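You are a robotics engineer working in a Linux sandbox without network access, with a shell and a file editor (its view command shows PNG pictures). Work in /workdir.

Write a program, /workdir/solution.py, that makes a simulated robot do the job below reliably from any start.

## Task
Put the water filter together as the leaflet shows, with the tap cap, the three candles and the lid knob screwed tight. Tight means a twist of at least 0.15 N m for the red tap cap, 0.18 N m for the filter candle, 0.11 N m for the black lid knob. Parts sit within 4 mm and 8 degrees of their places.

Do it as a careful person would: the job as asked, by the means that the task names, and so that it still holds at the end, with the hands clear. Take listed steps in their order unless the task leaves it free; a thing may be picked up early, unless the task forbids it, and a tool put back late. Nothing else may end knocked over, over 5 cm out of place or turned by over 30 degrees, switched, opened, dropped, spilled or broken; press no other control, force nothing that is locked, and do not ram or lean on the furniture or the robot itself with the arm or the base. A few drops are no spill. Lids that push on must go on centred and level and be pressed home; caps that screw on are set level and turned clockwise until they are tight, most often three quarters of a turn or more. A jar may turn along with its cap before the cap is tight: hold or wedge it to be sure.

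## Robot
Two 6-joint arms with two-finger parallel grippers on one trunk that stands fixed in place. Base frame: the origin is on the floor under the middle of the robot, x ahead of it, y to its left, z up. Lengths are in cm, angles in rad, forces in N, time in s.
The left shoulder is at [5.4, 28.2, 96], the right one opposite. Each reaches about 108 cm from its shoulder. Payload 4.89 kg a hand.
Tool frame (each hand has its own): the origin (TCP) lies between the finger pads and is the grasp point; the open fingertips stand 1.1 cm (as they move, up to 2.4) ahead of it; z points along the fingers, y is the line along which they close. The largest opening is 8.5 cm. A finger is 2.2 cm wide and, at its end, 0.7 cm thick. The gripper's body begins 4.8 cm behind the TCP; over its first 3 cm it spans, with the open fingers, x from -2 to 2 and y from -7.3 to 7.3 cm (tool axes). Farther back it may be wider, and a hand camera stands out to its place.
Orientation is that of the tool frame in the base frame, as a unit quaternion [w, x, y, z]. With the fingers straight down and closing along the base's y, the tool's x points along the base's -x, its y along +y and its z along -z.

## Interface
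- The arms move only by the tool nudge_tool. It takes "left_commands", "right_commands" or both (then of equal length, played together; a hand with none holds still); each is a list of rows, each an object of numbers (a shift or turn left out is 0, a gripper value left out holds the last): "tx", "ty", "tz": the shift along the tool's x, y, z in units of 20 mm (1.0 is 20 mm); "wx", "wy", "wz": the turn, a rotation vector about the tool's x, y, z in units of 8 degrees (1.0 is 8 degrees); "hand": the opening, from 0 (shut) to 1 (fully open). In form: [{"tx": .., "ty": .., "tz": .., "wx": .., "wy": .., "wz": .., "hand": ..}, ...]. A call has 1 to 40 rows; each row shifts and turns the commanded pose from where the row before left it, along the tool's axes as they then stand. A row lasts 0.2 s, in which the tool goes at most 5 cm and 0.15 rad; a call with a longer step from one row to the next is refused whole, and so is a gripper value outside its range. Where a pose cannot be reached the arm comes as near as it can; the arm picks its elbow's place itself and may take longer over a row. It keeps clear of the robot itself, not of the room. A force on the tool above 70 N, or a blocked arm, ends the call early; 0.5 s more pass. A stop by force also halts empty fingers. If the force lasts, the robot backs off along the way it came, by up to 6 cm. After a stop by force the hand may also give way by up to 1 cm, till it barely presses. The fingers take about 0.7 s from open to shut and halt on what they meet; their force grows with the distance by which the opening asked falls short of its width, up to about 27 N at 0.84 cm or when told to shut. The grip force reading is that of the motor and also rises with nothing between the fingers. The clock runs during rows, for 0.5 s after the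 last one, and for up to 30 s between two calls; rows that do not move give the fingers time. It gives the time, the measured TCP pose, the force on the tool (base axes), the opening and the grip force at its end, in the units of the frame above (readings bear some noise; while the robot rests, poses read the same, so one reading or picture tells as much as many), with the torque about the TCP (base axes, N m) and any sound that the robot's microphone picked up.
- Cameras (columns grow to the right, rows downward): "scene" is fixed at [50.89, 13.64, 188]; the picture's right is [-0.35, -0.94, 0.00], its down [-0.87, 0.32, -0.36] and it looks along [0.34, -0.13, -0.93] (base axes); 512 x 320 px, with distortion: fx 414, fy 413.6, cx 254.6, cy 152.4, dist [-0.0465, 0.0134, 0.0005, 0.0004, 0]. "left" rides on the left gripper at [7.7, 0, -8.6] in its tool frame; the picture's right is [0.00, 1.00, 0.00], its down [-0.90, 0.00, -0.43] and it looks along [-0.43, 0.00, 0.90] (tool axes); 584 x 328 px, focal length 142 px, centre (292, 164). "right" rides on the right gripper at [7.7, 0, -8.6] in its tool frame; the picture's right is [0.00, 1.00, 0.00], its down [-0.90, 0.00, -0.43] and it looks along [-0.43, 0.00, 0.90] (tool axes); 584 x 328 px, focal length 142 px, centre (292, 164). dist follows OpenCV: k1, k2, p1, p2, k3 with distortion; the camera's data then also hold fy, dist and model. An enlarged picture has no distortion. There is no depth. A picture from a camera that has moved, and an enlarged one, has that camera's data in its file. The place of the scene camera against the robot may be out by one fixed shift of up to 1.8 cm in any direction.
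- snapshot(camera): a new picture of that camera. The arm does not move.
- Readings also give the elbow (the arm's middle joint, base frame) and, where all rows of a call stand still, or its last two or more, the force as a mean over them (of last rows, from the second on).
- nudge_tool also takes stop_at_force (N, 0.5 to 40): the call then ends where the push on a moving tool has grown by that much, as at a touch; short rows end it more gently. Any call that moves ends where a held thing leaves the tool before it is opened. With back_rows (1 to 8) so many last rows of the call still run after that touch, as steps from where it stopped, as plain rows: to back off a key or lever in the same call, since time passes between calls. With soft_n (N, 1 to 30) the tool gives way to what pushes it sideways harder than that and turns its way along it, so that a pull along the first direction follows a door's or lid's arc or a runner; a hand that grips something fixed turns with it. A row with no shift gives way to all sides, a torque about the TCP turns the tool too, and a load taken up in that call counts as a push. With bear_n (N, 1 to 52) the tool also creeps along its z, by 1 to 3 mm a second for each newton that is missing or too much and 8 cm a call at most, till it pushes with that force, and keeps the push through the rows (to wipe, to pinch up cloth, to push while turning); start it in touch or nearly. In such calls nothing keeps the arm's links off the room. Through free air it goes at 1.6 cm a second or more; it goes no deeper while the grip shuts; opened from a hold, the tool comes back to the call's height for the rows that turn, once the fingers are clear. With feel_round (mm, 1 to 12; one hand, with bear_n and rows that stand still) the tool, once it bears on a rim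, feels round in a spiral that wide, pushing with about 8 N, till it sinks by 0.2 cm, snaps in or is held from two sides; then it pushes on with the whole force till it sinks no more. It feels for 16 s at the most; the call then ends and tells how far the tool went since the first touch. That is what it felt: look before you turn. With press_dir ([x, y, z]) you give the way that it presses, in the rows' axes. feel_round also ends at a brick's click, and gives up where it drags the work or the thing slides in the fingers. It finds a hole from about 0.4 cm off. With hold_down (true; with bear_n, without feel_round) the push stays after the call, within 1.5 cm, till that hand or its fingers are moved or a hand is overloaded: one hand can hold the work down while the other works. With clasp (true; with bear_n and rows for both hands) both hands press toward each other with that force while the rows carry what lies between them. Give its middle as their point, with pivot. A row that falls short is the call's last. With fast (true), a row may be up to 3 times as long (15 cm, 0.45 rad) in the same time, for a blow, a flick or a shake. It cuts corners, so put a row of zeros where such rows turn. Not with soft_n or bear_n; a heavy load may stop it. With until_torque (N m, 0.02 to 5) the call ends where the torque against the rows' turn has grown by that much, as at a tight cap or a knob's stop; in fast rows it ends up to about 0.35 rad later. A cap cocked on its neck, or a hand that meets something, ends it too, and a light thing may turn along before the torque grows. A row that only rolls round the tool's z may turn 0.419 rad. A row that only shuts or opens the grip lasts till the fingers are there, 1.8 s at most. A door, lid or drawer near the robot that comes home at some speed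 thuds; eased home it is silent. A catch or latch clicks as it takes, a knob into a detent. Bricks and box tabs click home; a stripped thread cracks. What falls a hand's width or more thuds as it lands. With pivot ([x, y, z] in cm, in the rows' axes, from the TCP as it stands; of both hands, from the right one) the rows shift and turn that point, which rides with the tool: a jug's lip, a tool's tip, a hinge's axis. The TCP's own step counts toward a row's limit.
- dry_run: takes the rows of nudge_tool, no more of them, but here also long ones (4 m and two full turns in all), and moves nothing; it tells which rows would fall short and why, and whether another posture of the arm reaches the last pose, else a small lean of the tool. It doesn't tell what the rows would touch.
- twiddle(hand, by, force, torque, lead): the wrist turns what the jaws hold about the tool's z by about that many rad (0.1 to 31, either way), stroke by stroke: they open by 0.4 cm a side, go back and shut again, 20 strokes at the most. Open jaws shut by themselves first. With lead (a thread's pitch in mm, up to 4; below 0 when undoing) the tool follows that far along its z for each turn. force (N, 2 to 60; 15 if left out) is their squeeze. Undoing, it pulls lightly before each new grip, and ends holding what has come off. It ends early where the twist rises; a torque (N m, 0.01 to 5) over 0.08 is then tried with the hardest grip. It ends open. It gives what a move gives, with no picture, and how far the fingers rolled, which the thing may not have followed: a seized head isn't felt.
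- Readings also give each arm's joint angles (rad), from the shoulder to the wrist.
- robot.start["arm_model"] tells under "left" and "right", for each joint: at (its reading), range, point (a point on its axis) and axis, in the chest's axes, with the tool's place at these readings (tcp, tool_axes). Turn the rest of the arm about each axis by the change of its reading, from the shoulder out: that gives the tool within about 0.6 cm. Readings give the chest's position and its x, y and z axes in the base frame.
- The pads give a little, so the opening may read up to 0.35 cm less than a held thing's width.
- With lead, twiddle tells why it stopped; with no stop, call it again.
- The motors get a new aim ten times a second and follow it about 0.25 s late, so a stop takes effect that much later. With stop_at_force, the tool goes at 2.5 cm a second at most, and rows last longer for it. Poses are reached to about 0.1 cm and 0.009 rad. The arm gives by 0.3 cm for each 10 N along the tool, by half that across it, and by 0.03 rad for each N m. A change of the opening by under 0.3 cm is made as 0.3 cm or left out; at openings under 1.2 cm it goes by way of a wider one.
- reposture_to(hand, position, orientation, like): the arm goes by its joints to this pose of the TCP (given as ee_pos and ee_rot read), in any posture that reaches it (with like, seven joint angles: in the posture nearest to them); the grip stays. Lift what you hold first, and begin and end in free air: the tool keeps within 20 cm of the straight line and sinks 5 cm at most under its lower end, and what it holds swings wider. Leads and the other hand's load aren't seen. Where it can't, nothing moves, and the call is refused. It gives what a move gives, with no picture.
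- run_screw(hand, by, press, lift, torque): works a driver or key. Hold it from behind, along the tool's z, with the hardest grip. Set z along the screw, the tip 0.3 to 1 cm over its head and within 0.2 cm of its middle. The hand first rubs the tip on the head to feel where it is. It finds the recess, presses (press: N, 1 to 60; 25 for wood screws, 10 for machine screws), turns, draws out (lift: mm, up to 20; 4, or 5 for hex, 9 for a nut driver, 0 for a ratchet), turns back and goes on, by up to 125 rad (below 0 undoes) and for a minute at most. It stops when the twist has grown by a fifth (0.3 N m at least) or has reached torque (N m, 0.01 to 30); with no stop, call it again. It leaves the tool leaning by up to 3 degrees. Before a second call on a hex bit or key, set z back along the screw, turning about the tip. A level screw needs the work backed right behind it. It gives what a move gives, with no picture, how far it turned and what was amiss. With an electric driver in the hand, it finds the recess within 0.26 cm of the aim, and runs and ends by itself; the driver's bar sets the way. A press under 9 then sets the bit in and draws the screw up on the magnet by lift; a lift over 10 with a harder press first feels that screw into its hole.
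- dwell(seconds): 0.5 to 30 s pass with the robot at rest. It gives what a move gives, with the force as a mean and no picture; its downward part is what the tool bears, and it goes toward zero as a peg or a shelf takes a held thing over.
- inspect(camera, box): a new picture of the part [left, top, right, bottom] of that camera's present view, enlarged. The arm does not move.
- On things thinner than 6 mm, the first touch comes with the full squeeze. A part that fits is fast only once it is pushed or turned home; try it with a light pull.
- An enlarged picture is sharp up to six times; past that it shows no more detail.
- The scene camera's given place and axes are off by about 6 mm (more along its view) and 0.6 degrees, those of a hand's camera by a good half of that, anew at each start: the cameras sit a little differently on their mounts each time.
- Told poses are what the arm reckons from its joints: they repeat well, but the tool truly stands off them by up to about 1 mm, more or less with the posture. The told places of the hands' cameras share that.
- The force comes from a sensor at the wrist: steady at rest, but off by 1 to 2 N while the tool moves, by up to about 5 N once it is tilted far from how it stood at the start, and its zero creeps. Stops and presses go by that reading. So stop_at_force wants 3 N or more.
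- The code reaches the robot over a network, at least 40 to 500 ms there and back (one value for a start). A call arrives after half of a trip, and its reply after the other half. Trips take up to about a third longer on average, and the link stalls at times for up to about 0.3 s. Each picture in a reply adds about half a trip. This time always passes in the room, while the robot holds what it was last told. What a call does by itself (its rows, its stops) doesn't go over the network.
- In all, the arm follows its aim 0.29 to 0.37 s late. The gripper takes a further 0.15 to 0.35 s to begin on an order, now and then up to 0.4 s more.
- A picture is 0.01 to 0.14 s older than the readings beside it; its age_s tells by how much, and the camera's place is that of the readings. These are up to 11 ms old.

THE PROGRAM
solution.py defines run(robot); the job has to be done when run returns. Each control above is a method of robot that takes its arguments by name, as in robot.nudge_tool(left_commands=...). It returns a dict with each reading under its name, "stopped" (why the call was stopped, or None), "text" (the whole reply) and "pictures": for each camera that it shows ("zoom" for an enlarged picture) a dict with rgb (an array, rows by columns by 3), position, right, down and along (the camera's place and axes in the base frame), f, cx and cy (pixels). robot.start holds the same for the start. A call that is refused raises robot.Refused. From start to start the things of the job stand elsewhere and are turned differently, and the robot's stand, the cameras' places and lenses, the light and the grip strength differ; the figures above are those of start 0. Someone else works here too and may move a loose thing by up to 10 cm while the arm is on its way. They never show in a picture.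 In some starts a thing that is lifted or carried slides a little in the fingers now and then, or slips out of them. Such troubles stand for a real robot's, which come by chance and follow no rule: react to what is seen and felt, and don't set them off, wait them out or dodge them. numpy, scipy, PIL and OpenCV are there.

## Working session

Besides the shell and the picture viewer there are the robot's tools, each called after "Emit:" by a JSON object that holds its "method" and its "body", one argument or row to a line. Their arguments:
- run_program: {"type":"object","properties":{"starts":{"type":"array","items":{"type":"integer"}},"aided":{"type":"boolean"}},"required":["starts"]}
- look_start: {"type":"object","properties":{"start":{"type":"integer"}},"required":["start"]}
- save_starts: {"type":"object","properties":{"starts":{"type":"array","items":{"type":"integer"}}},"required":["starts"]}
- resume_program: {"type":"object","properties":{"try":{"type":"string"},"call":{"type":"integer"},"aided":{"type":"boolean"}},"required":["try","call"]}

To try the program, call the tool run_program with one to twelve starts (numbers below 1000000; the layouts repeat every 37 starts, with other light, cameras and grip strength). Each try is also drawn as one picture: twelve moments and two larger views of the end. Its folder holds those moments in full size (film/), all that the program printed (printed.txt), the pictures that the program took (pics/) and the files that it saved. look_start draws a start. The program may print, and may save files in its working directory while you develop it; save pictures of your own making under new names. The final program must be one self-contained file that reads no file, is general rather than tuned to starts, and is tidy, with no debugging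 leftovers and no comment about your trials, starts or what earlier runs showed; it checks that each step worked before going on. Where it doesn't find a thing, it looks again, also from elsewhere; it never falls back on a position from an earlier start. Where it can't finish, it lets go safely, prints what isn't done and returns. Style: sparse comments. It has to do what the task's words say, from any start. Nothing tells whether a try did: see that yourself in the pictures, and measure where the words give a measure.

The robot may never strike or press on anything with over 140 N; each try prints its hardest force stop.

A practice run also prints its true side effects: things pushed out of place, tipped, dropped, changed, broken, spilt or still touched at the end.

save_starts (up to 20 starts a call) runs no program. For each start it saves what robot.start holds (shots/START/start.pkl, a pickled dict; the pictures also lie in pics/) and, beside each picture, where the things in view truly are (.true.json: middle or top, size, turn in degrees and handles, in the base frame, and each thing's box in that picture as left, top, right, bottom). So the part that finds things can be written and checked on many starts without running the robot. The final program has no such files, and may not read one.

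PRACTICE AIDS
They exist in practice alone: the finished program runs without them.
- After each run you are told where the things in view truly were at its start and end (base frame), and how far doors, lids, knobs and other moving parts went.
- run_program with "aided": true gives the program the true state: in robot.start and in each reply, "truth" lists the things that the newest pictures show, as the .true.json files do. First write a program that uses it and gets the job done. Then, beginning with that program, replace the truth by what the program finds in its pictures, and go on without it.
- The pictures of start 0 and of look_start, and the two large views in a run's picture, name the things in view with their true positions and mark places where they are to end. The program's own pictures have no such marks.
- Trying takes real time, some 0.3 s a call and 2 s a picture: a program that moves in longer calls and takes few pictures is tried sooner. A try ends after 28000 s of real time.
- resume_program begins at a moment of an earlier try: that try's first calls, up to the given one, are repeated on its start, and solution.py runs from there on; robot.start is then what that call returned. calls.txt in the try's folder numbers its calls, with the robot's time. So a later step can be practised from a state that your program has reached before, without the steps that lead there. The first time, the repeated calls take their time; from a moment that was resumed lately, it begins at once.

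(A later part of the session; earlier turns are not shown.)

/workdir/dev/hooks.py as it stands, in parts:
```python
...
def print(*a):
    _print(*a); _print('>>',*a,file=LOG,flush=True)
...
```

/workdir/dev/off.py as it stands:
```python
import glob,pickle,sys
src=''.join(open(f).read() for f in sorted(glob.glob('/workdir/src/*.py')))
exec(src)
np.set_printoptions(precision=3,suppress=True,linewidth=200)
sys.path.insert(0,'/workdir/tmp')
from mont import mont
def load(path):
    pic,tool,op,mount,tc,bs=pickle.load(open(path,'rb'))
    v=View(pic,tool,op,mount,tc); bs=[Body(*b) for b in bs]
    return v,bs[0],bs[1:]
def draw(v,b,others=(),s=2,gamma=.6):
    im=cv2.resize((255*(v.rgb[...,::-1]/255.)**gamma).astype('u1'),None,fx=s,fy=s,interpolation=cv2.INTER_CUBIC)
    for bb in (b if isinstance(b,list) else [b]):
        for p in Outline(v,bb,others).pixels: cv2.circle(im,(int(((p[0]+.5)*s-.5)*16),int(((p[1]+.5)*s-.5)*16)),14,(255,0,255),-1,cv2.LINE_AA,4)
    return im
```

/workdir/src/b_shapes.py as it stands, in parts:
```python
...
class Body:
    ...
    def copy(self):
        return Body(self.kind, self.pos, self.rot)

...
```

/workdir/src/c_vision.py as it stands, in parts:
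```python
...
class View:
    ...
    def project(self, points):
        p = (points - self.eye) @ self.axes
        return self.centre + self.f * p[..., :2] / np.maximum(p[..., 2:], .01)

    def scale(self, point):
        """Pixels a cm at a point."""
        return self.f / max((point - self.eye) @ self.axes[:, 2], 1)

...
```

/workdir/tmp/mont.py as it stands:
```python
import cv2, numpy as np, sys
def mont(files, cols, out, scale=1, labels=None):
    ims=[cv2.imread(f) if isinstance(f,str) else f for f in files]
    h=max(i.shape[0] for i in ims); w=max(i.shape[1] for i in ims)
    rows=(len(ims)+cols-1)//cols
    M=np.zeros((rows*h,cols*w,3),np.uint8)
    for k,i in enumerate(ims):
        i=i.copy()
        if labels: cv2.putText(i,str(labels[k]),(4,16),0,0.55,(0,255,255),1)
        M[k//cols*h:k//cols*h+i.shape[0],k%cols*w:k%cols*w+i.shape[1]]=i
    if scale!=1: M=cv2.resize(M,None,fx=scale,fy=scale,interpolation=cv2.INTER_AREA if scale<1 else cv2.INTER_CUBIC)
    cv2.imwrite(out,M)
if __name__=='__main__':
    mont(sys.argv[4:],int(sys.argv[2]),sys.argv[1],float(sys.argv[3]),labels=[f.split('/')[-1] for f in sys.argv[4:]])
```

Emit:
{"method": "run_program", "body": {
  "starts": [3,1,2],
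  "aided": true
}}

```text
start 3: the program ran to its end; ended at 314 s after 138 calls; force stops 0; side effects: none; picture: runs/037_start3/film.png
truly, at the start (base frame, cm): steel lower tank middle [82.1, -3.1, 80.2], turned -94.0 degrees; orange valve pin middle [72.3, -14.8, 75.7], turned -70.0 degrees; mineral cartridge middle [71.7, -26.9, 77.4], turned -105.0 degrees; candle plate middle [89.9, 18.6, 75.6], turned -85.0 degrees; black washer middle [109.6, 34.5, 75.5], turned -82.0 degrees; black washer middle [103.1, 33.5, 75.5], turned -82.0 degrees; black washer middle [96.7, 32.6, 75.5], turned -82.0 degrees; yellow sealing ring middle [74.6, 39.7, 74.4], turned -81.0 degrees; clear upper tank middle [83.0, -48.2, 79.0], turned -78.0 degrees; blue sieve middle [91.9, -21.6, 74.9], turned -92.0 degrees; steel lid middle [69.7, 17.9, 76.1], turned -90.0 degrees; red tap cap middle [62.7, -10.4, 75.5], turned -95.0 degrees; filter candle middle [80.0, -16.4, 77.6], turned -74.0 degrees; filter candle middle [80.2, -24.1, 77.6], turned -76.0 degrees; filter candle middle [83.7, -33.5, 77.6], turned -107.0 degrees; black lid knob middle [94.2, -35.2, 75.2], turned -80.0 degrees
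truly, at the end (base frame, cm): steel lower tank middle [74.4, -5.2, 80.2], turned -94.0 degrees; orange valve pin middle [72.3, -14.8, 75.7], turned -70.0 degrees; mineral cartridge middle [71.7, -26.9, 77.4], turned -105.0 degrees; candle plate middle [89.9, 18.6, 75.6], turned -85.0 degrees; black washer middle [109.6, 34.5, 75.5], turned -82.0 degrees; black washer middle [103.1, 33.5, 75.5], turned -82.0 degrees; black washer middle [96.7, 32.6, 75.5], turned -82.0 degrees; yellow sealing ring middle [74.6, 39.7, 74.4], turned -81.0 degrees; clear upper tank middle [83.0, -48.2, 79.0], turned -78.0 degrees; blue sieve middle [91.9, -21.6, 74.9], turned -92.0 degrees; steel lid middle [69.7, 17.9, 76.1], turned -90.0 degrees; red tap cap middle [92.1, -4.0, 75.5], turned -170.0 degrees; filter candle middle [80.0, -16.4, 77.6], turned -74.0 degrees; filter candle middle [80.2, -24.1, 77.6], turned -76.0 degrees; filter candle middle [83.7, -33.5, 77.6], turned -107.0 degrees; black lid knob middle [68.4, -39.8, 75.5], turned -10.0 degrees
knob True goal [ 68.  -40.   75.6] seen [ 67.67 -39.9   75.6 ] lean 90 dot -1.00 truth [67.7, -39.9, 75.5] tilt 90 yaw -10.0
knob True goal [ 68.  -40.   75.6] seen [ 68.22 -39.94  75.6 ] lean 90 dot -1.00 truth [68.2, -39.9, 75.5] tilt 90 yaw 110.0
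knob True goal [ 68.   -40.    75.25] seen [ 68.02 -39.99  75.57] lean 0 dot 1.00 truth [68.0, -39.9, 75.2] tilt 180 yaw 25.0
knob True goal [ 68.  -40.   75.6] seen [ 68.31 -40.12  75.6 ] lean 90 dot -1.00 truth [68.4, -39.8, 75.5] tilt 90 yaw -10.0
cap True goal [92.   -4.   75.55] seen [92.15 -3.97 75.55] lean 90 dot -0.00 truth [92.1, -4.0, 75.5] tilt 90 yaw -170.0
trouble the fingers did not close on the cap
The filter is put together.
real 332 cpu 49

start 1: the program ran to its end; ended at 458 s after 181 calls; force stops 0; side effects: none; picture: runs/037_start1/film.png
truly, at the start (base frame, cm): steel lower tank middle [84.6, -2.8, 80.2], turned -91.0 degrees; orange valve pin middle [69.3, -10.8, 75.7], turned -69.0 degrees; mineral cartridge middle [67.4, -23.7, 77.4], turned -84.0 degrees; candle plate middle [93.5, 19.1, 75.6], turned -95.0 degrees; black washer middle [97.4, 33.9, 75.5], turned -86.0 degrees; black washer middle [90.9, 33.4, 75.5], turned -86.0 degrees; black washer middle [84.4, 32.9, 75.5], turned -86.0 degrees; yellow sealing ring middle [69.4, 35.9, 74.4], turned -93.0 degrees; clear upper tank middle [75.2, -45.3, 79.0], turned -89.0 degrees; blue sieve middle [94.1, -21.9, 74.9], turned -86.0 degrees; steel lid middle [72.3, 16.4, 76.1], turned -99.0 degrees; red tap cap middle [79.2, -23.7, 75.5], turned -119.0 degrees; filter candle middle [81.5, -15.4, 77.6], turned -94.0 degrees; filter candle middle [73.5, -20.6, 77.6], turned -84.0 degrees; filter candle middle [76.3, -31.3, 77.6], turned -112.0 degrees; black lid knob middle [91.6, -37.6, 75.2], turned -70.0 degrees
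truly, at the end (base frame, cm): steel lower tank middle [84.6, -2.8, 80.2], turned -91.0 degrees; orange valve pin middle [67.9, -11.9, 74.6], turned -110.0 degrees; mineral cartridge middle [68.6, 0.2, 76.3], turned 10.0 degrees; candle plate middle [93.5, 19.1, 75.6], turned -95.0 degrees; black washer middle [97.4, 33.9, 75.5], turned -86.0 degrees; black washer middle [90.9, 33.4, 75.5], turned -86.0 degrees; black washer middle [84.4, 32.9, 75.5], turned -86.0 degrees; yellow sealing ring middle [69.4, 35.9, 74.4], turned -93.0 degrees; clear upper tank middle [75.2, -45.3, 79.0], turned -89.0 degrees; blue sieve middle [94.1, -21.9, 74.9], turned -86.0 degrees; steel lid middle [72.3, 16.4, 76.1], turned -99.0 degrees; red tap cap middle [79.2, -23.7, 75.5], turned -119.0 degrees; filter candle middle [81.5, -15.4, 77.6], turned -94.0 degrees; filter candle middle [73.5, -20.6, 77.6], turned -84.0 degrees; filter candle middle [76.3, -31.3, 77.6], turned -112.0 degrees; black lid knob middle [91.6, -37.6, 75.2], turned -70.0 degrees
cartridge True goal [68.    0.   76.25] seen [68.25  0.08 76.25] lean 90 dot -1.00 truth [68.3, 0.1, 76.3] tilt 90 yaw 10.0
cartridge True goal [68.    0.   76.25] seen [68.3   1.04 76.25] lean 90 dot 1.00 truth [68.3, 1.1, 76.2] tilt 90 yaw -110.0
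cartridge True goal [68.    0.   77.38] seen [67.91  0.2  77.38] lean 0 dot 1.00 truth [67.9, 0.2, 77.4] tilt 180 yaw 161.0
cartridge True goal [68.    0.   76.25] seen [68.65  0.12 76.25] lean 90 dot -1.00 truth [68.6, 0.2, 76.3] tilt 90 yaw 10.0
pin True goal [ 68.  -12.   74.6] seen [ 67.92 -11.93  74.6 ] lean 90 dot 1.00 truth [67.9, -11.9, 74.6] tilt 90 yaw 149.0
pin True goal [ 68.  -12.   75.7] seen [ 68.04 -12.11  75.78] lean 0 dot -1.00 truth [68.1, -12.1, 75.7] tilt 0 yaw -94.0
pin True goal [ 68.  -12.   74.6] seen [ 68.28 -12.03  74.67] lean 91 dot 1.00 truth [68.3, -12.0, 74.6] tilt 90 yaw 150.0
pin True goal [ 68.  -12.   74.6] seen [ 67.88 -11.89  74.6 ] lean 90 dot 1.00 truth [67.9, -11.9, 74.6] tilt 90 yaw -110.0
The filter is put together.
real 444 cpu 64

start 2: the program ran to its end; ended at 492 s after 178 calls; force stops 0; side effects: none; picture: runs/037_start2/film.png
truly, at the start (base frame, cm): steel lower tank middle [83.3, -3.4, 80.2], turned -90.0 degrees; orange valve pin middle [62.9, -4.2, 75.7], turned -56.0 degrees; mineral cartridge middle [64.8, -24.1, 77.4], turned -66.0 degrees; candle plate middle [93.7, 18.5, 75.6], turned -100.0 degrees; black washer middle [103.7, 36.8, 75.5], turned -76.0 degrees; black washer middle [97.3, 35.3, 75.5], turned -76.0 degrees; black washer middle [91.0, 33.8, 75.5], turned -76.0 degrees; yellow sealing ring middle [75.9, 41.9, 74.4], turned -109.0 degrees; clear upper tank middle [71.4, -42.5, 79.0], turned -102.0 degrees; blue sieve middle [94.6, -23.4, 74.9], turned -91.0 degrees; steel lid middle [71.9, 15.4, 76.1], turned -92.0 degrees; red tap cap middle [66.8, -16.8, 75.5], turned -78.0 degrees; filter candle middle [81.9, -15.3, 77.6], turned -80.0 degrees; filter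 candle middle [77.4, -22.1, 77.6], turned -119.0 degrees; filter candle middle [74.5, -28.4, 77.6], turned -105.0 degrees; black lid knob middle [94.0, -37.2, 75.2], turned -61.0 degrees
truly, at the end (base frame, cm): steel lower tank middle [83.3, -3.4, 80.2], turned -90.0 degrees; orange valve pin middle [62.9, -4.2, 75.7], turned -56.0 degrees; mineral cartridge middle [64.8, -24.1, 77.4], turned -66.0 degrees; candle plate middle [93.7, 18.5, 75.6], turned -100.0 degrees; black washer middle [103.7, 36.8, 75.5], turned -76.0 degrees; black washer middle [97.3, 35.3, 75.5], turned -76.0 degrees; black washer middle [80.1, 28.2, 74.2], turned 62.0 degrees; yellow sealing ring middle [75.9, 41.9, 74.4], turned -109.0 degrees; clear upper tank middle [71.4, -42.5, 79.0], turned -102.0 degrees; blue sieve middle [94.6, -23.4, 74.9], turned -91.0 degrees; steel lid middle [71.9, 15.4, 76.1], turned -92.0 degrees; red tap cap middle [66.8, -16.8, 75.5], turned -78.0 degrees; filter candle middle [81.9, -15.3, 77.6], turned -80.0 degrees; filter candle middle [77.4, -22.1, 77.6], turned -119.0 degrees; filter candle middle [84.3, -36.0, 75.8], turned 90.0 degrees; black lid knob middle [94.0, -37.2, 75.2], turned -61.0 degrees
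candle True goal [ 84.  -36.   77.6] seen [ 84.04 -36.01  77.6 ] lean 0 dot -1.00 truth [84.0, -36.0, 77.6] tilt 0 yaw 55.0
candle True goal [ 84.  -36.   75.8] seen [ 84.17 -36.12  75.8 ] lean 90 dot -1.00 truth [84.2, -36.1, 75.8] tilt 90 yaw 170.0
candle True goal [ 84.  -36.   75.8] seen [ 84.36 -35.95  75.8 ] lean 90 dot -1.00 truth [84.4, -35.9, 75.8] tilt 90 yaw 90.0
candle True goal [ 84.  -36.   75.8] seen [ 84.34 -35.99  75.8 ] lean 90 dot -1.00 truth [84.3, -36.0, 75.8] tilt 90 yaw 90.0
washer True goal [80.  28.  75.6] seen [79.66 28.19 75.49] lean 90 dot -1.00 truth [79.8, 28.2, 75.5] tilt 90 yaw -30.0
washer True goal [80.   28.   74.25] seen [80.03 28.16 74.25] lean 0 dot -1.00 truth [80.2, 28.1, 74.2] tilt 0 yaw 170.0
washer True goal [80.  28.  75.6] seen [79.85 28.06 75.47] lean 90 dot -1.00 truth [80.0, 28.0, 75.5] tilt 90 yaw 151.0
washer True goal [80.   28.   74.25] seen [80.   28.2  74.25] lean 0 dot -1.00 truth [80.1, 28.2, 74.2] tilt 0 yaw 62.0
The filter is put together.
real 483 cpu 60
```

```bash
cd /workdir && grep -h "examine " runs/037_start3/log.txt runs/037_start1/log.txt runs/037_start2/log.txt | cut -c1-260; python3 tmp/mont.py tmp/m1.png 4 .75 runs/037_start3/v*examine*.jpg; python3 tmp/mont.py tmp/m2.png 4 .75 runs/037_start1/v*examine*.jpg;  python3 tmp/mont.py tmp/m3.png 4 .75 runs/037_start2/v*examine*.jpg; ls runs/037_start3/v*examine*
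```

```text
53 examine knob [ 67.9  -38.67  75.6 ] lean 90.0 0.71 [ 67.67 -39.9   75.6 ] [0.33 0.36 0.28 0.17 0.4  0.49 0.3  0.1  0.19 0.29 0.31 0.27 0.16 0.37 0.71 0.42 0.1  0.2  0.28 0.25]
71 examine knob [ 67.04 -40.35  75.6 ] lean 90.0 0.67 [ 68.22 -39.94  75.6 ] [0.37 0.67 0.67 0.5  0.13 0.14 0.26 0.2  0.13 0.16 0.35 0.56 0.35 0.15 0.19 0.3  0.2  0.14 0.11 0.27]
89 examine knob [ 68.02 -40.    74.32] lean 0.4 0.68 [ 68.02 -39.99  75.57] [0.68 0.24 0.35 0.31 0.22 0.19 0.25 0.32 0.34 0.19 0.27 0.35 0.42 0.32 0.26 0.28 0.3  0.32 0.21 0.59]
108 examine knob [ 68.54 -38.89  75.6 ] lean 90.0 0.70 [ 68.31 -40.12  75.6 ] [0.35 0.34 0.27 0.22 0.31 0.55 0.29 0.14 0.24 0.31 0.31 0.24 0.18 0.33 0.7  0.37 0.19 0.22 0.33 0.29]
127 examine cap [90.65 -4.23 75.55] lean 90.0 0.70 [92.15 -3.97 75.55] [0.41 0.7  0.44 0.2  0.11 0.32 0.67 0.31 0.09 0.13 0.62 0.66 0.12 0.07 0.34 0.4  0.12 0.07 0.11 0.37]
51 examine cartridge [68.82 -3.25 76.25] lean 90.0 0.68 [68.25  0.08 76.25] [0.07 0.07 0.05 0.09 0.07 0.22 0.68 0.13 0.07 0.06 0.06 0.04 0.06 0.09 0.21 0.67 0.15 0.05 0.06 0.08]
69 examine cartridge [71.46 -0.14 76.25] lean 90.0 0.69 [68.3   1.04 76.25] [0.08 0.19 0.06 0.07 0.07 0.08 0.03 0.06 0.16 0.69 0.09 0.06 0.06 0.05 0.09 0.05 0.08 0.14 0.69 0.06]
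87 examine cartridge [67.91  0.2  74.  ] lean 0.0 0.63 [67.91  0.2  77.38] [0.63 0.06 0.04 0.08 0.12 0.08 0.09 0.04 0.08 0.09 0.06 0.03 0.04 0.09 0.08 0.05 0.05 0.12 0.12 0.55]
105 examine cartridge [69.22 -3.2  76.25] lean 90.0 0.67 [68.65  0.12 76.25] [0.07 0.07 0.08 0.08 0.09 0.23 0.67 0.14 0.07 0.05 0.07 0.03 0.06 0.07 0.24 0.66 0.16 0.06 0.07 0.11]
124 examine pin [ 67.05 -13.39  74.6 ] lean 90.0 0.69 [ 67.92 -11.93  74.6 ] [0.19 0.04 0.15 0.68 0.69 0.38 0.1  0.09 0.11 0.05]
143 examine pin [ 68.04 -12.1   74.08] lean 0.3 0.74 [ 68.04 -12.11  75.78] [0.74 0.09 0.08 0.11 0.3  0.15 0.12 0.11 0.28 0.14]
162 examine pin [ 67.41 -13.49  74.7 ] lean 90.7 0.65 [ 68.28 -12.03  74.67] [0.21 0.03 0.14 0.26 0.65 0.49 0.09 0.09 0.04 0.06]
180 examine pin [ 69.47 -12.48  74.6 ] lean 90.0 0.69 [ 67.88 -11.89  74.6 ] [0.16 0.34 0.14 0.08 0.08 0.07 0.03 0.09 0.32 0.69]
51 examine candle [ 84.04 -36.01  74.  ] lean 0.0 0.80 [ 84.04 -36.01  77.6 ] [0.8  0.05 0.08 0.11 0.1  0.07 0.05 0.11 0.08 0.05 0.04 0.05 0.08 0.1  0.06 0.04 0.08 0.1  0.04 0.24]
69 examine candle [ 83.57 -39.67  75.8 ] lean 90.0 0.80 [ 84.17 -36.12  75.8 ] [0.08 0.06 0.05 0.09 0.22 0.8  0.27 0.08 0.05 0.05 0.1  0.06 0.07 0.1  0.26 0.08 0.05 0.03 0.04 0.05]
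87 examine candle [ 80.76 -35.99  75.8 ] lean 90.0 0.81 [ 84.36 -35.95  75.8 ] [0.11 0.81 0.22 0.07 0.07 0.03 0.04 0.03 0.06 0.09 0.2  0.1  0.05 0.05 0.04 0.07 0.09 0.09 0.17 0.05]
105 examine candle [ 80.74 -35.99  75.8 ] lean 90.0 0.80 [ 84.34 -35.99  75.8 ] [0.11 0.8  0.24 0.07 0.07 0.03 0.04 0.03 0.06 0.1  0.19 0.1  0.05 0.05 0.04 0.07 0.1  0.09 0.18 0.05]
123 examine washer [79.53 27.98 75.49] lean 90.0 0.57 [79.66 28.19 75.49] [0.2  0.09 0.1  0.19 0.57 0.17 0.12 0.06 0.07 0.06 0.24]
141 examine washer [80.03 28.16 74.  ] lean 0.0 0.77 [80.03 28.16 74.25] [0.77 0.05 0.09 0.14 0.16 0.14 0.12 0.17 0.17 0.09 0.73]
159 examine washer [79.73 27.84 75.47] lean 90.0 0.58 [79.85 28.06 75.47] [0.19 0.07 0.09 0.16 0.58 0.29 0.14 0.06 0.07 0.08 0.19]
177 examine washer [80.  28.2 74. ] lean 0.0 0.77 [80.   28.2  74.25] [0.77 0.07 0.07 0.13 0.17 0.1  0.16 0.17 0.16 0.09 0.73]
runs/037_start3/v053_examine2_knob.jpg
runs/037_start3/v053_examine_knob.jpg
runs/037_start3/v071_examine2_knob.jpg
runs/037_start3/v071_examine_knob.jpg
runs/037_start3/v089_examine2_knob.jpg
runs/037_start3/v089_examine_knob.jpg
runs/037_start3/v108_examine2_knob.jpg
runs/037_start3/v108_examine_knob.jpg
runs/037_start3/v127_examine2_cap.jpg
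runs/037_start3/v127_examine_cap.jpg
```

View /workdir/tmp/m1.png

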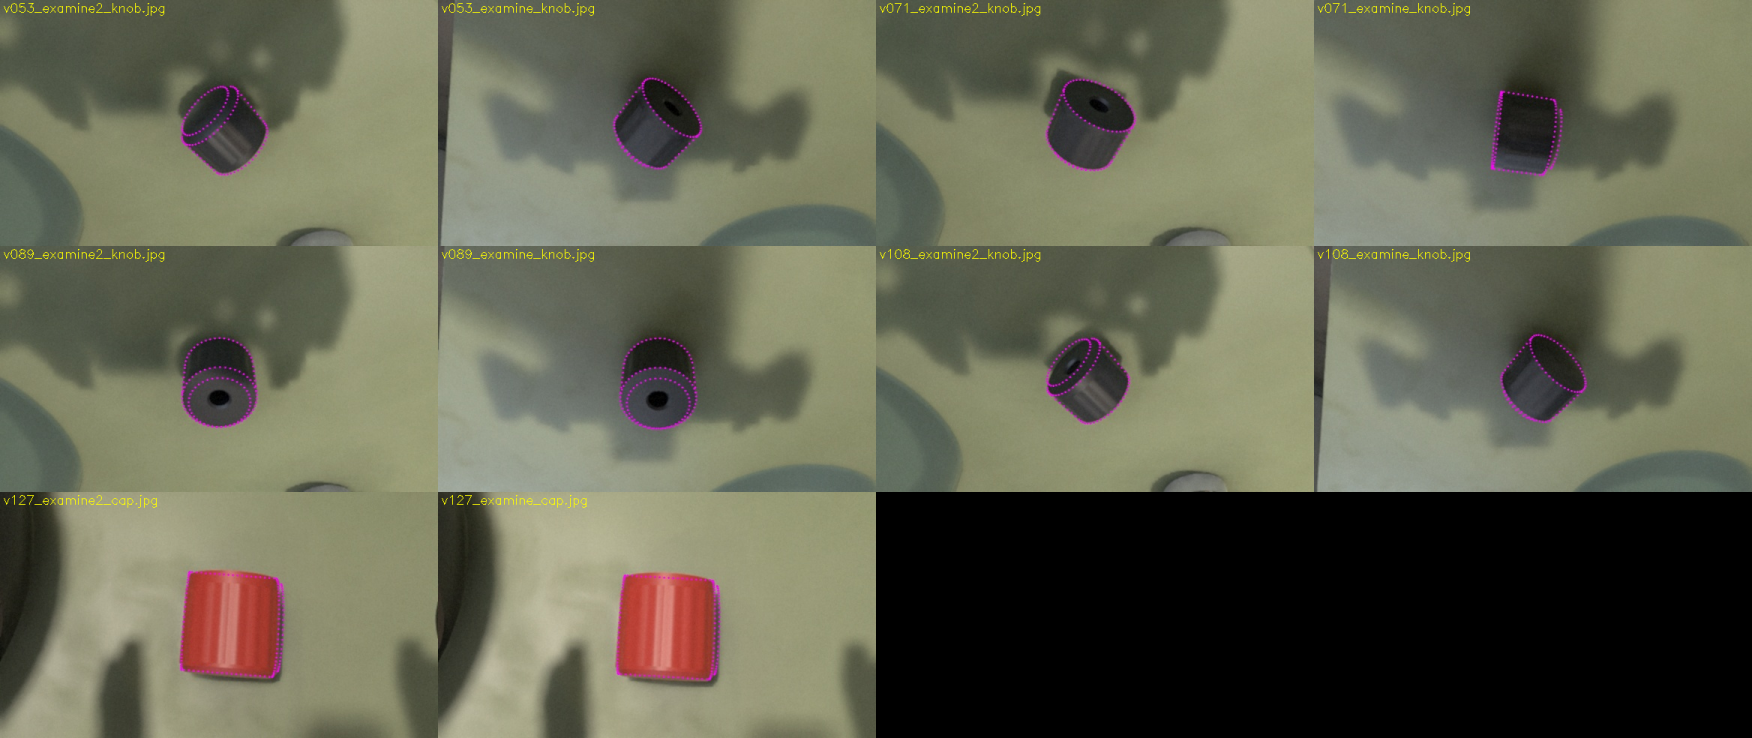

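View /workdir/tmp/m2.png

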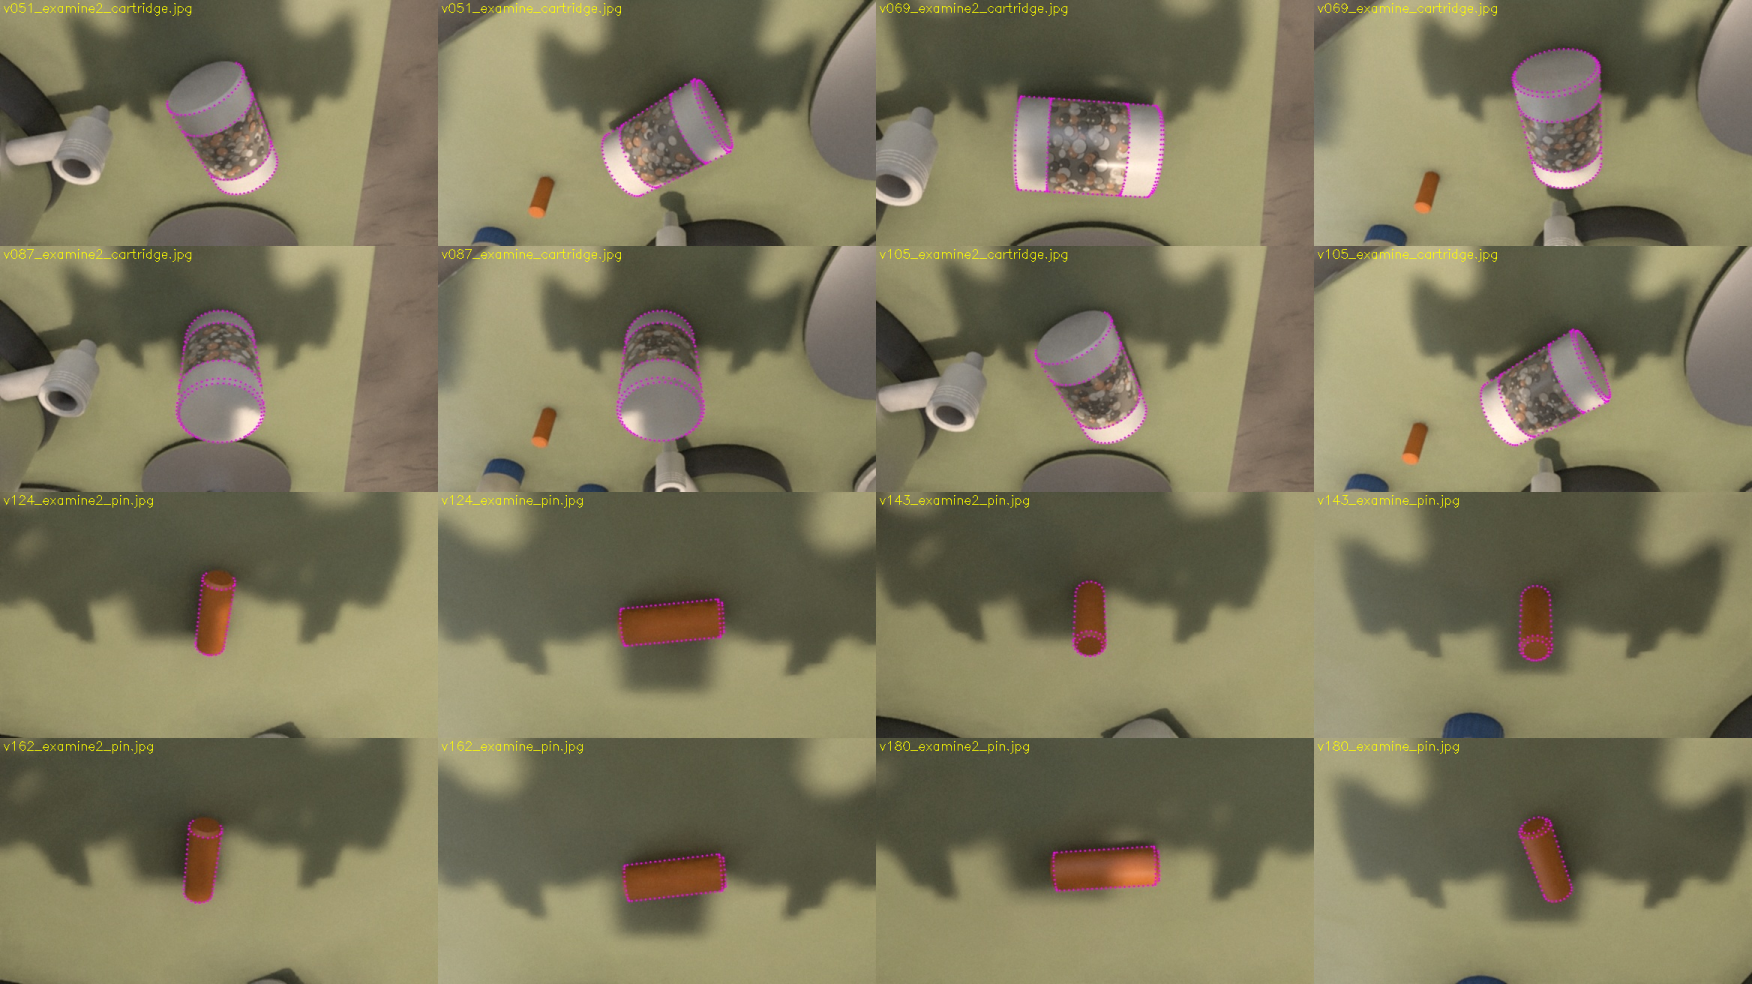

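View /workdir/tmp/m3.png

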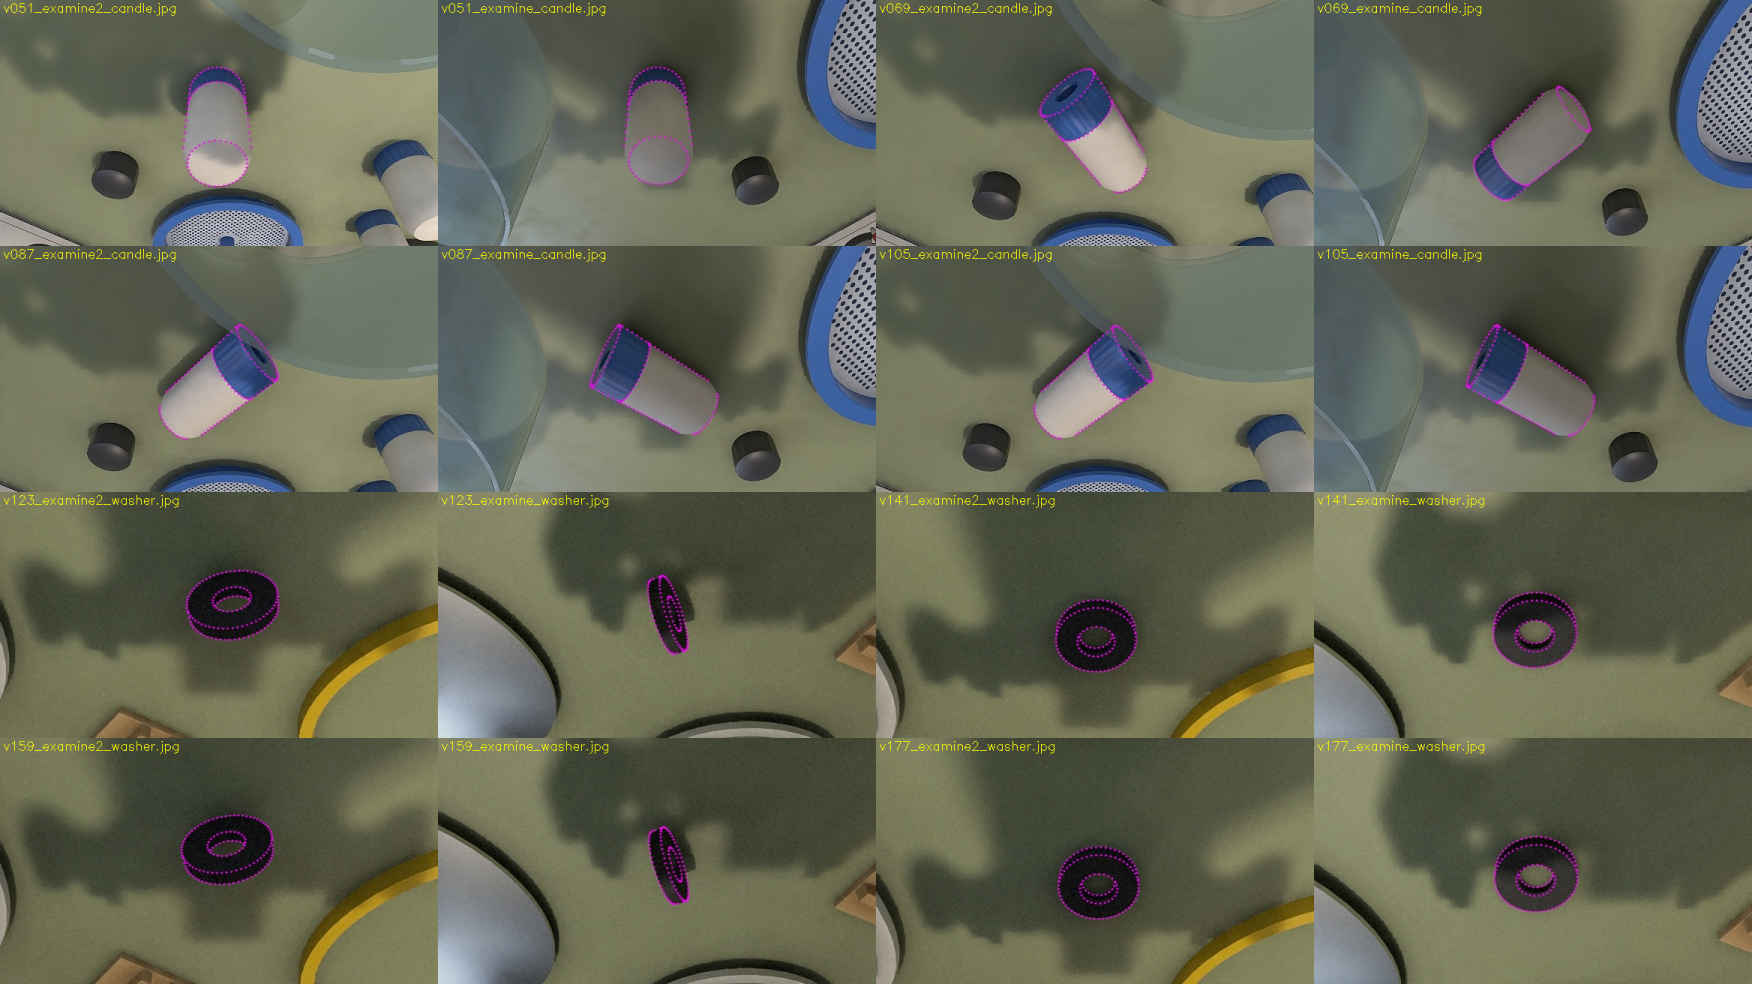

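```bash
cd /workdir && grep -v "around\|again" runs/037_start3/log.txt | cut -c1-200 | tail -50; python3 - <<'E'
exec(open('/workdir/dev/off.py').read())
import json
for n in (124,125,126,127):
    try: print(n,json.load(open('/workdir/runs/037_start3/pics/%03d_zoom.json'%n)))
    except Exception as e: pass
E
sed -n 122,128p runs/037_start3/calls.txt | cut -c1-200
```

```text
28 calibrate sieve [-0.17 -0.12  0.18] [ 91.92 -21.67  73.94] [0.9  0.84 0.9  0.92]
30 filter tank [84.71 -3.31 74.  ] [(0.75, array([76.84, -5.46, 74.  ])), (0.24, array([75.7 , -3.06, 74.  ])), (0.21, array([79.31, -1.41, 74.  ])), (0.17, array([72.32, 11.53, 74.  ]))]
32 measure tank [76.86 -5.47 74.  ] lean 0.0 0.74 1.00 [ 0.02 -0.01 -0.  ]
33 tip knob [ 94.35 -35.29  75.25] 180.00 161.41 -80.00 35.00 1.45
36 measure knob [ 94.14 -35.01  76.5 ] lean 180.0 0.65 1.00 [-0.21  0.28 -0.  ]
40 measure knob [ 94.13 -34.9   76.5 ] lean 180.0 0.24 1.00 [-0.01  0.11 -0.  ]
41 width 3.16 42.2
42 lay [ 68.  -40.   75.6] 90.00 -100.00 3.85
53 examine knob [ 67.9  -38.67  75.6 ] lean 90.0 0.71 [ 67.67 -39.9   75.6 ] [0.33 0.36 0.28 0.17 0.4  0.49 0.3  0.1  0.19 0.29 0.31 0.27 0.16 0.37 0.71 0.42 0.1  0.2  0.28 0.25]
53 examine2 knob [ 67.9  -38.67  75.6 ] lean 90.0
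>> knob True goal [ 68.  -40.   75.6] seen [ 67.67 -39.9   75.6 ] lean 90 dot -1.00 truth [67.7, -39.9, 75.5] tilt 90 yaw -10.0
53 tip knob [ 67.67 -39.9   75.6 ] 90.00 -100.31 79.69 0.00 3.39
56 measure knob [ 67.55 -40.89  75.6 ] lean 90.0 0.67 1.00 [ 0.1   0.24 -0.  ]
60 measure knob [ 67.53 -40.89  75.6 ] lean 90.0 0.68 1.00 [-0.02  0.   -0.  ]
61 width 3.19 42.9
62 lay [ 68.  -40.   75.6] 90.00 -160.00 0.13
71 examine knob [ 67.04 -40.35  75.6 ] lean 90.0 0.67 [ 68.22 -39.94  75.6 ] [0.37 0.67 0.67 0.5  0.13 0.14 0.26 0.2  0.13 0.16 0.35 0.56 0.35 0.15 0.19 0.3  0.2  0.14 0.11 0.27]
71 examine2 knob [ 67.04 -40.35  75.6 ] lean 90.0
>> knob True goal [ 68.  -40.   75.6] seen [ 68.22 -39.94  75.6 ] lean 90 dot -1.00 truth [68.2, -39.9, 75.5] tilt 90 yaw 110.0
71 tip knob [ 68.22 -39.94  75.6 ] 90.00 19.05 19.05 35.00 0.63
74 measure knob [ 69.04 -39.65  75.6 ] lean 90.0 0.78 1.00 [-0.36 -0.12 -0.  ]
78 measure knob [ 69.02 -39.63  75.6 ] lean 90.0 0.61 1.00 [-0.03  0.02 -0.  ]
79 width 3.19 42.7
80 lay [ 68.   -40.    75.25] 0.00 -140.00 0.01
89 examine knob [ 68.02 -40.    74.32] lean 0.4 0.68 [ 68.02 -39.99  75.57] [0.68 0.24 0.35 0.31 0.22 0.19 0.25 0.32 0.34 0.19 0.27 0.35 0.42 0.32 0.26 0.28 0.3  0.32 0.21 0.59]
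89 examine2 knob [ 68.02 -40.    74.32] lean 0.4
>> knob True goal [ 68.   -40.    75.25] seen [ 68.02 -39.99  75.57] lean 0 dot 1.00 truth [68.0, -39.9, 75.2] tilt 180 yaw 25.0
89 tip knob [ 68.02 -39.99  75.57] 179.60 139.03 0.00 35.00 0.61
92 measure knob [ 67.74 -40.02  76.82] lean 179.6 0.57 1.00 [-0.27 -0.03 -0.  ]
96 measure knob [ 67.11 -40.12  76.82] lean 179.6 0.26 1.00 [-0.63 -0.1  -0.  ]
97 width 3.16 43.2
98 lay [ 68.  -40.   75.6] 90.00 -100.00 3.21
108 examine knob [ 68.54 -38.89  75.6 ] lean 90.0 0.70 [ 68.31 -40.12  75.6 ] [0.35 0.34 0.27 0.22 0.31 0.55 0.29 0.14 0.24 0.31 0.31 0.24 0.18 0.33 0.7  0.37 0.19 0.22 0.33 0.29]
108 examine2 knob [ 68.54 -38.89  75.6 ] lean 90.0
>> knob True goal [ 68.  -40.   75.6] seen [ 68.31 -40.12  75.6 ] lean 90 dot -1.00 truth [68.4, -39.8, 75.5] tilt 90 yaw -10.0
108 tip cap [ 62.77 -10.41  75.52] 180.00 -81.69 0.00 35.00 0.61
112 measure cap [ 62.5  -10.4   77.05] lean 180.0 0.83 1.00 [-0.27  0.01 -0.  ]
115 measure cap [ 62.4  -10.41  77.05] lean 180.0 0.57 1.00 [-0.1 -0.   0. ]
116 width 3.07 42.6
117 lay [92.   -4.   75.55] 90.00 -80.00 5.19
127 examine cap [90.65 -4.23 75.55] lean 90.0 0.70 [92.15 -3.97 75.55] [0.41 0.7  0.44 0.2  0.11 0.32 0.67 0.31 0.09 0.13 0.62 0.66 0.12 0.07 0.34 0.4  0.12 0.07 0.11 0.37]
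127 examine2 cap [90.65 -4.23 75.55] lean 90.0
>> cap True goal [92.   -4.   75.55] seen [92.15 -3.97 75.55] lean 90 dot -0.00 truth [92.1, -4.0, 75.5] tilt 90 yaw -170.0
127 tip cap [92.15 -3.97 75.55] 90.00 10.10 10.10 17.50 17.56
130 measure cap [93.49 -3.75 75.55] lean 90.0 0.59 1.00 [-0.16 -0.05  0.  ]
134 measure cap [93.48 -3.83 75.55] lean 90.0 0.60 1.00 [-0.02 -0.09  0.  ]
135 width 0.00 35.0
>> trouble the fingers did not close on the cap
>> The filter is put together.
>> real 332 cpu 49
122 288.3 s nudge_tool
123 290.0 s nudge_tool
124 291.4 s nudge_tool
125 291.5 s inspect
126 292.8 s nudge_tool
127 292.9 s inspect
128 300.2 s nudge_tool
```

```bash
cd /workdir && ls runs/037_start1/pics | head -40 | tr '\n' ' '; python3 tmp/mont.py tmp/m1.png 3 1.0 runs/037_start1/pics/{035,039,049,051,067,069,085,087,094}_zoom.png 2>&1 | tail -3; ls tmp | grep -i leaf; ls runs/*/pics -d | head -3
```

```text
000_left.json 000_left.png 000_right.json 000_right.png 000_scene.json 000_scene.png 005_zoom.json 005_zoom.png 006_zoom.json 006_zoom.png 007_zoom.json 007_zoom.png 011_zoom.json 011_zoom.png 012_zoom.json 012_zoom.png 013_zoom.json 013_zoom.png 016_zoom.json 016_zoom.png 018_zoom.json 018_zoom.png 021_zoom.json 021_zoom.png 023_zoom.json 023_zoom.png 027_zoom.json 027_zoom.png 030_zoom.json 030_zoom.png 032_zoom.json 032_zoom.png 035_zoom.json 035_zoom.png 037_zoom.json 037_zoom.png 038_zoom.json 038_zoom.png 039_zoom.json 039_zoom.png     h=max(i.shape[0] for i in ims); w=max(i.shape[1] for i in ims)
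          ^^^^^^^
AttributeError: 'NoneType' object has no attribute 'shape'
runs/002_start1/pics
runs/003_start0/pics
runs/004_start0/pics
```

View /workdir/tmp/m1.png

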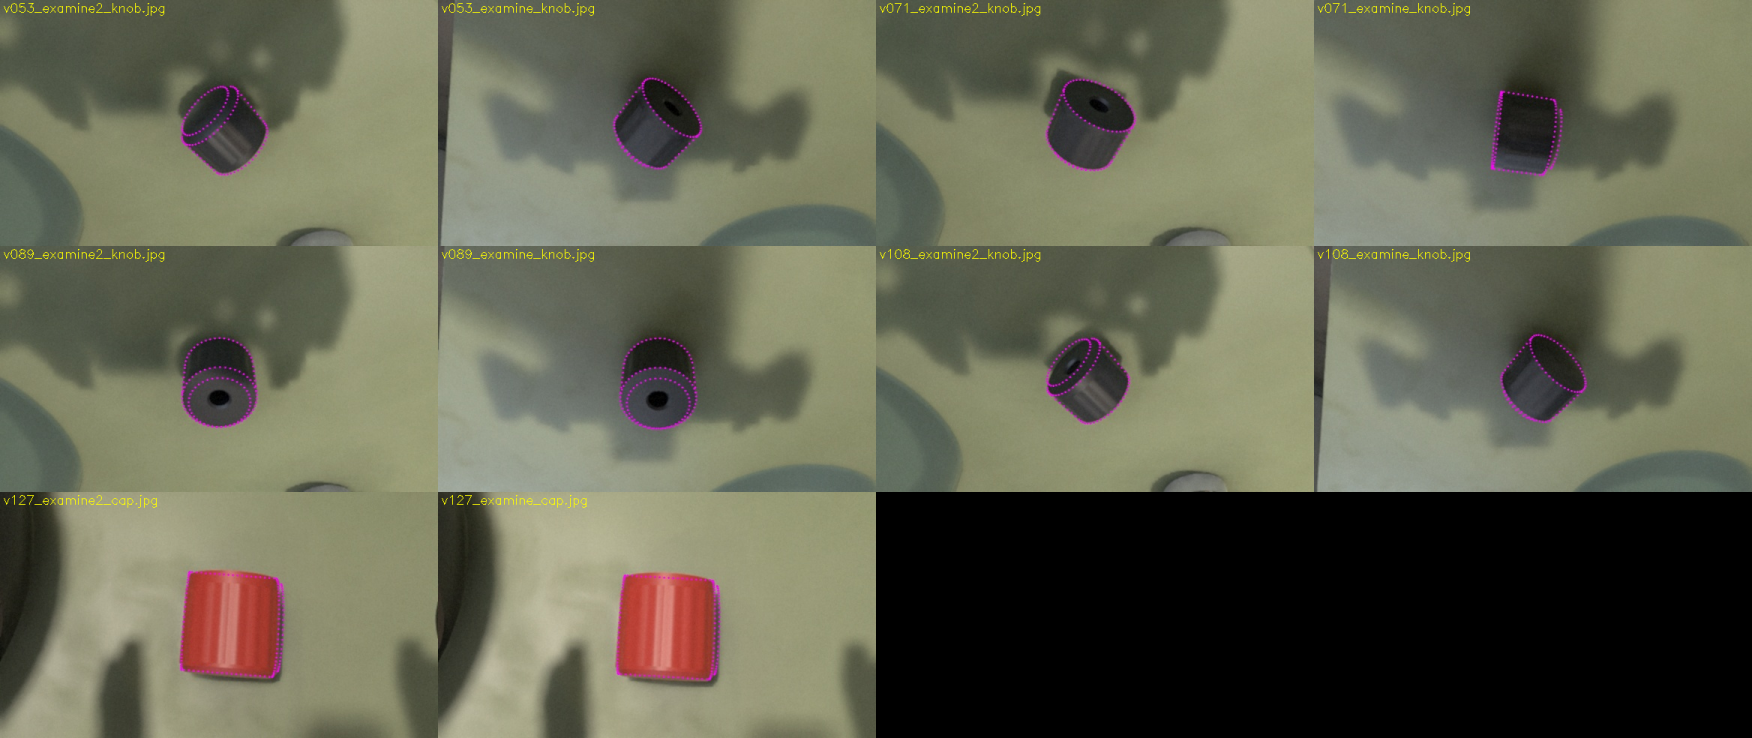

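```bash
cd /workdir && python3 - <<'E'
exec(open('/workdir/dev/off.py').read())
import os
ims=[]
for n in (35,39,51,69,87,94,105):
    p='runs/037_start1/v%03d.pkl'%n
    if not os.path.exists(p): continue
    v,b,o=load(p)
    c=v.project(b.middle); r=int(4.6*v.scale(b.middle))
    im=cv2.getRectSubPix(v.rgb[...,::-1].copy(),(2*r,2*r),(float(c[0]),float(c[1])))
    im=cv2.resize((255*(im/255.)**.7).astype('u1'),(560,560),interpolation=cv2.INTER_CUBIC); cv2.putText(im,str(n),(5,25),0,1,(0,255,255),2); ims.append(im)
ims=ims[:6]
while len(ims)<6: ims.append(0*ims[0])
cv2.imwrite('tmp/m1.png',np.vstack([np.hstack(ims[:3]),np.hstack(ims[3:6])]))
E
```

```text
(no output)
```

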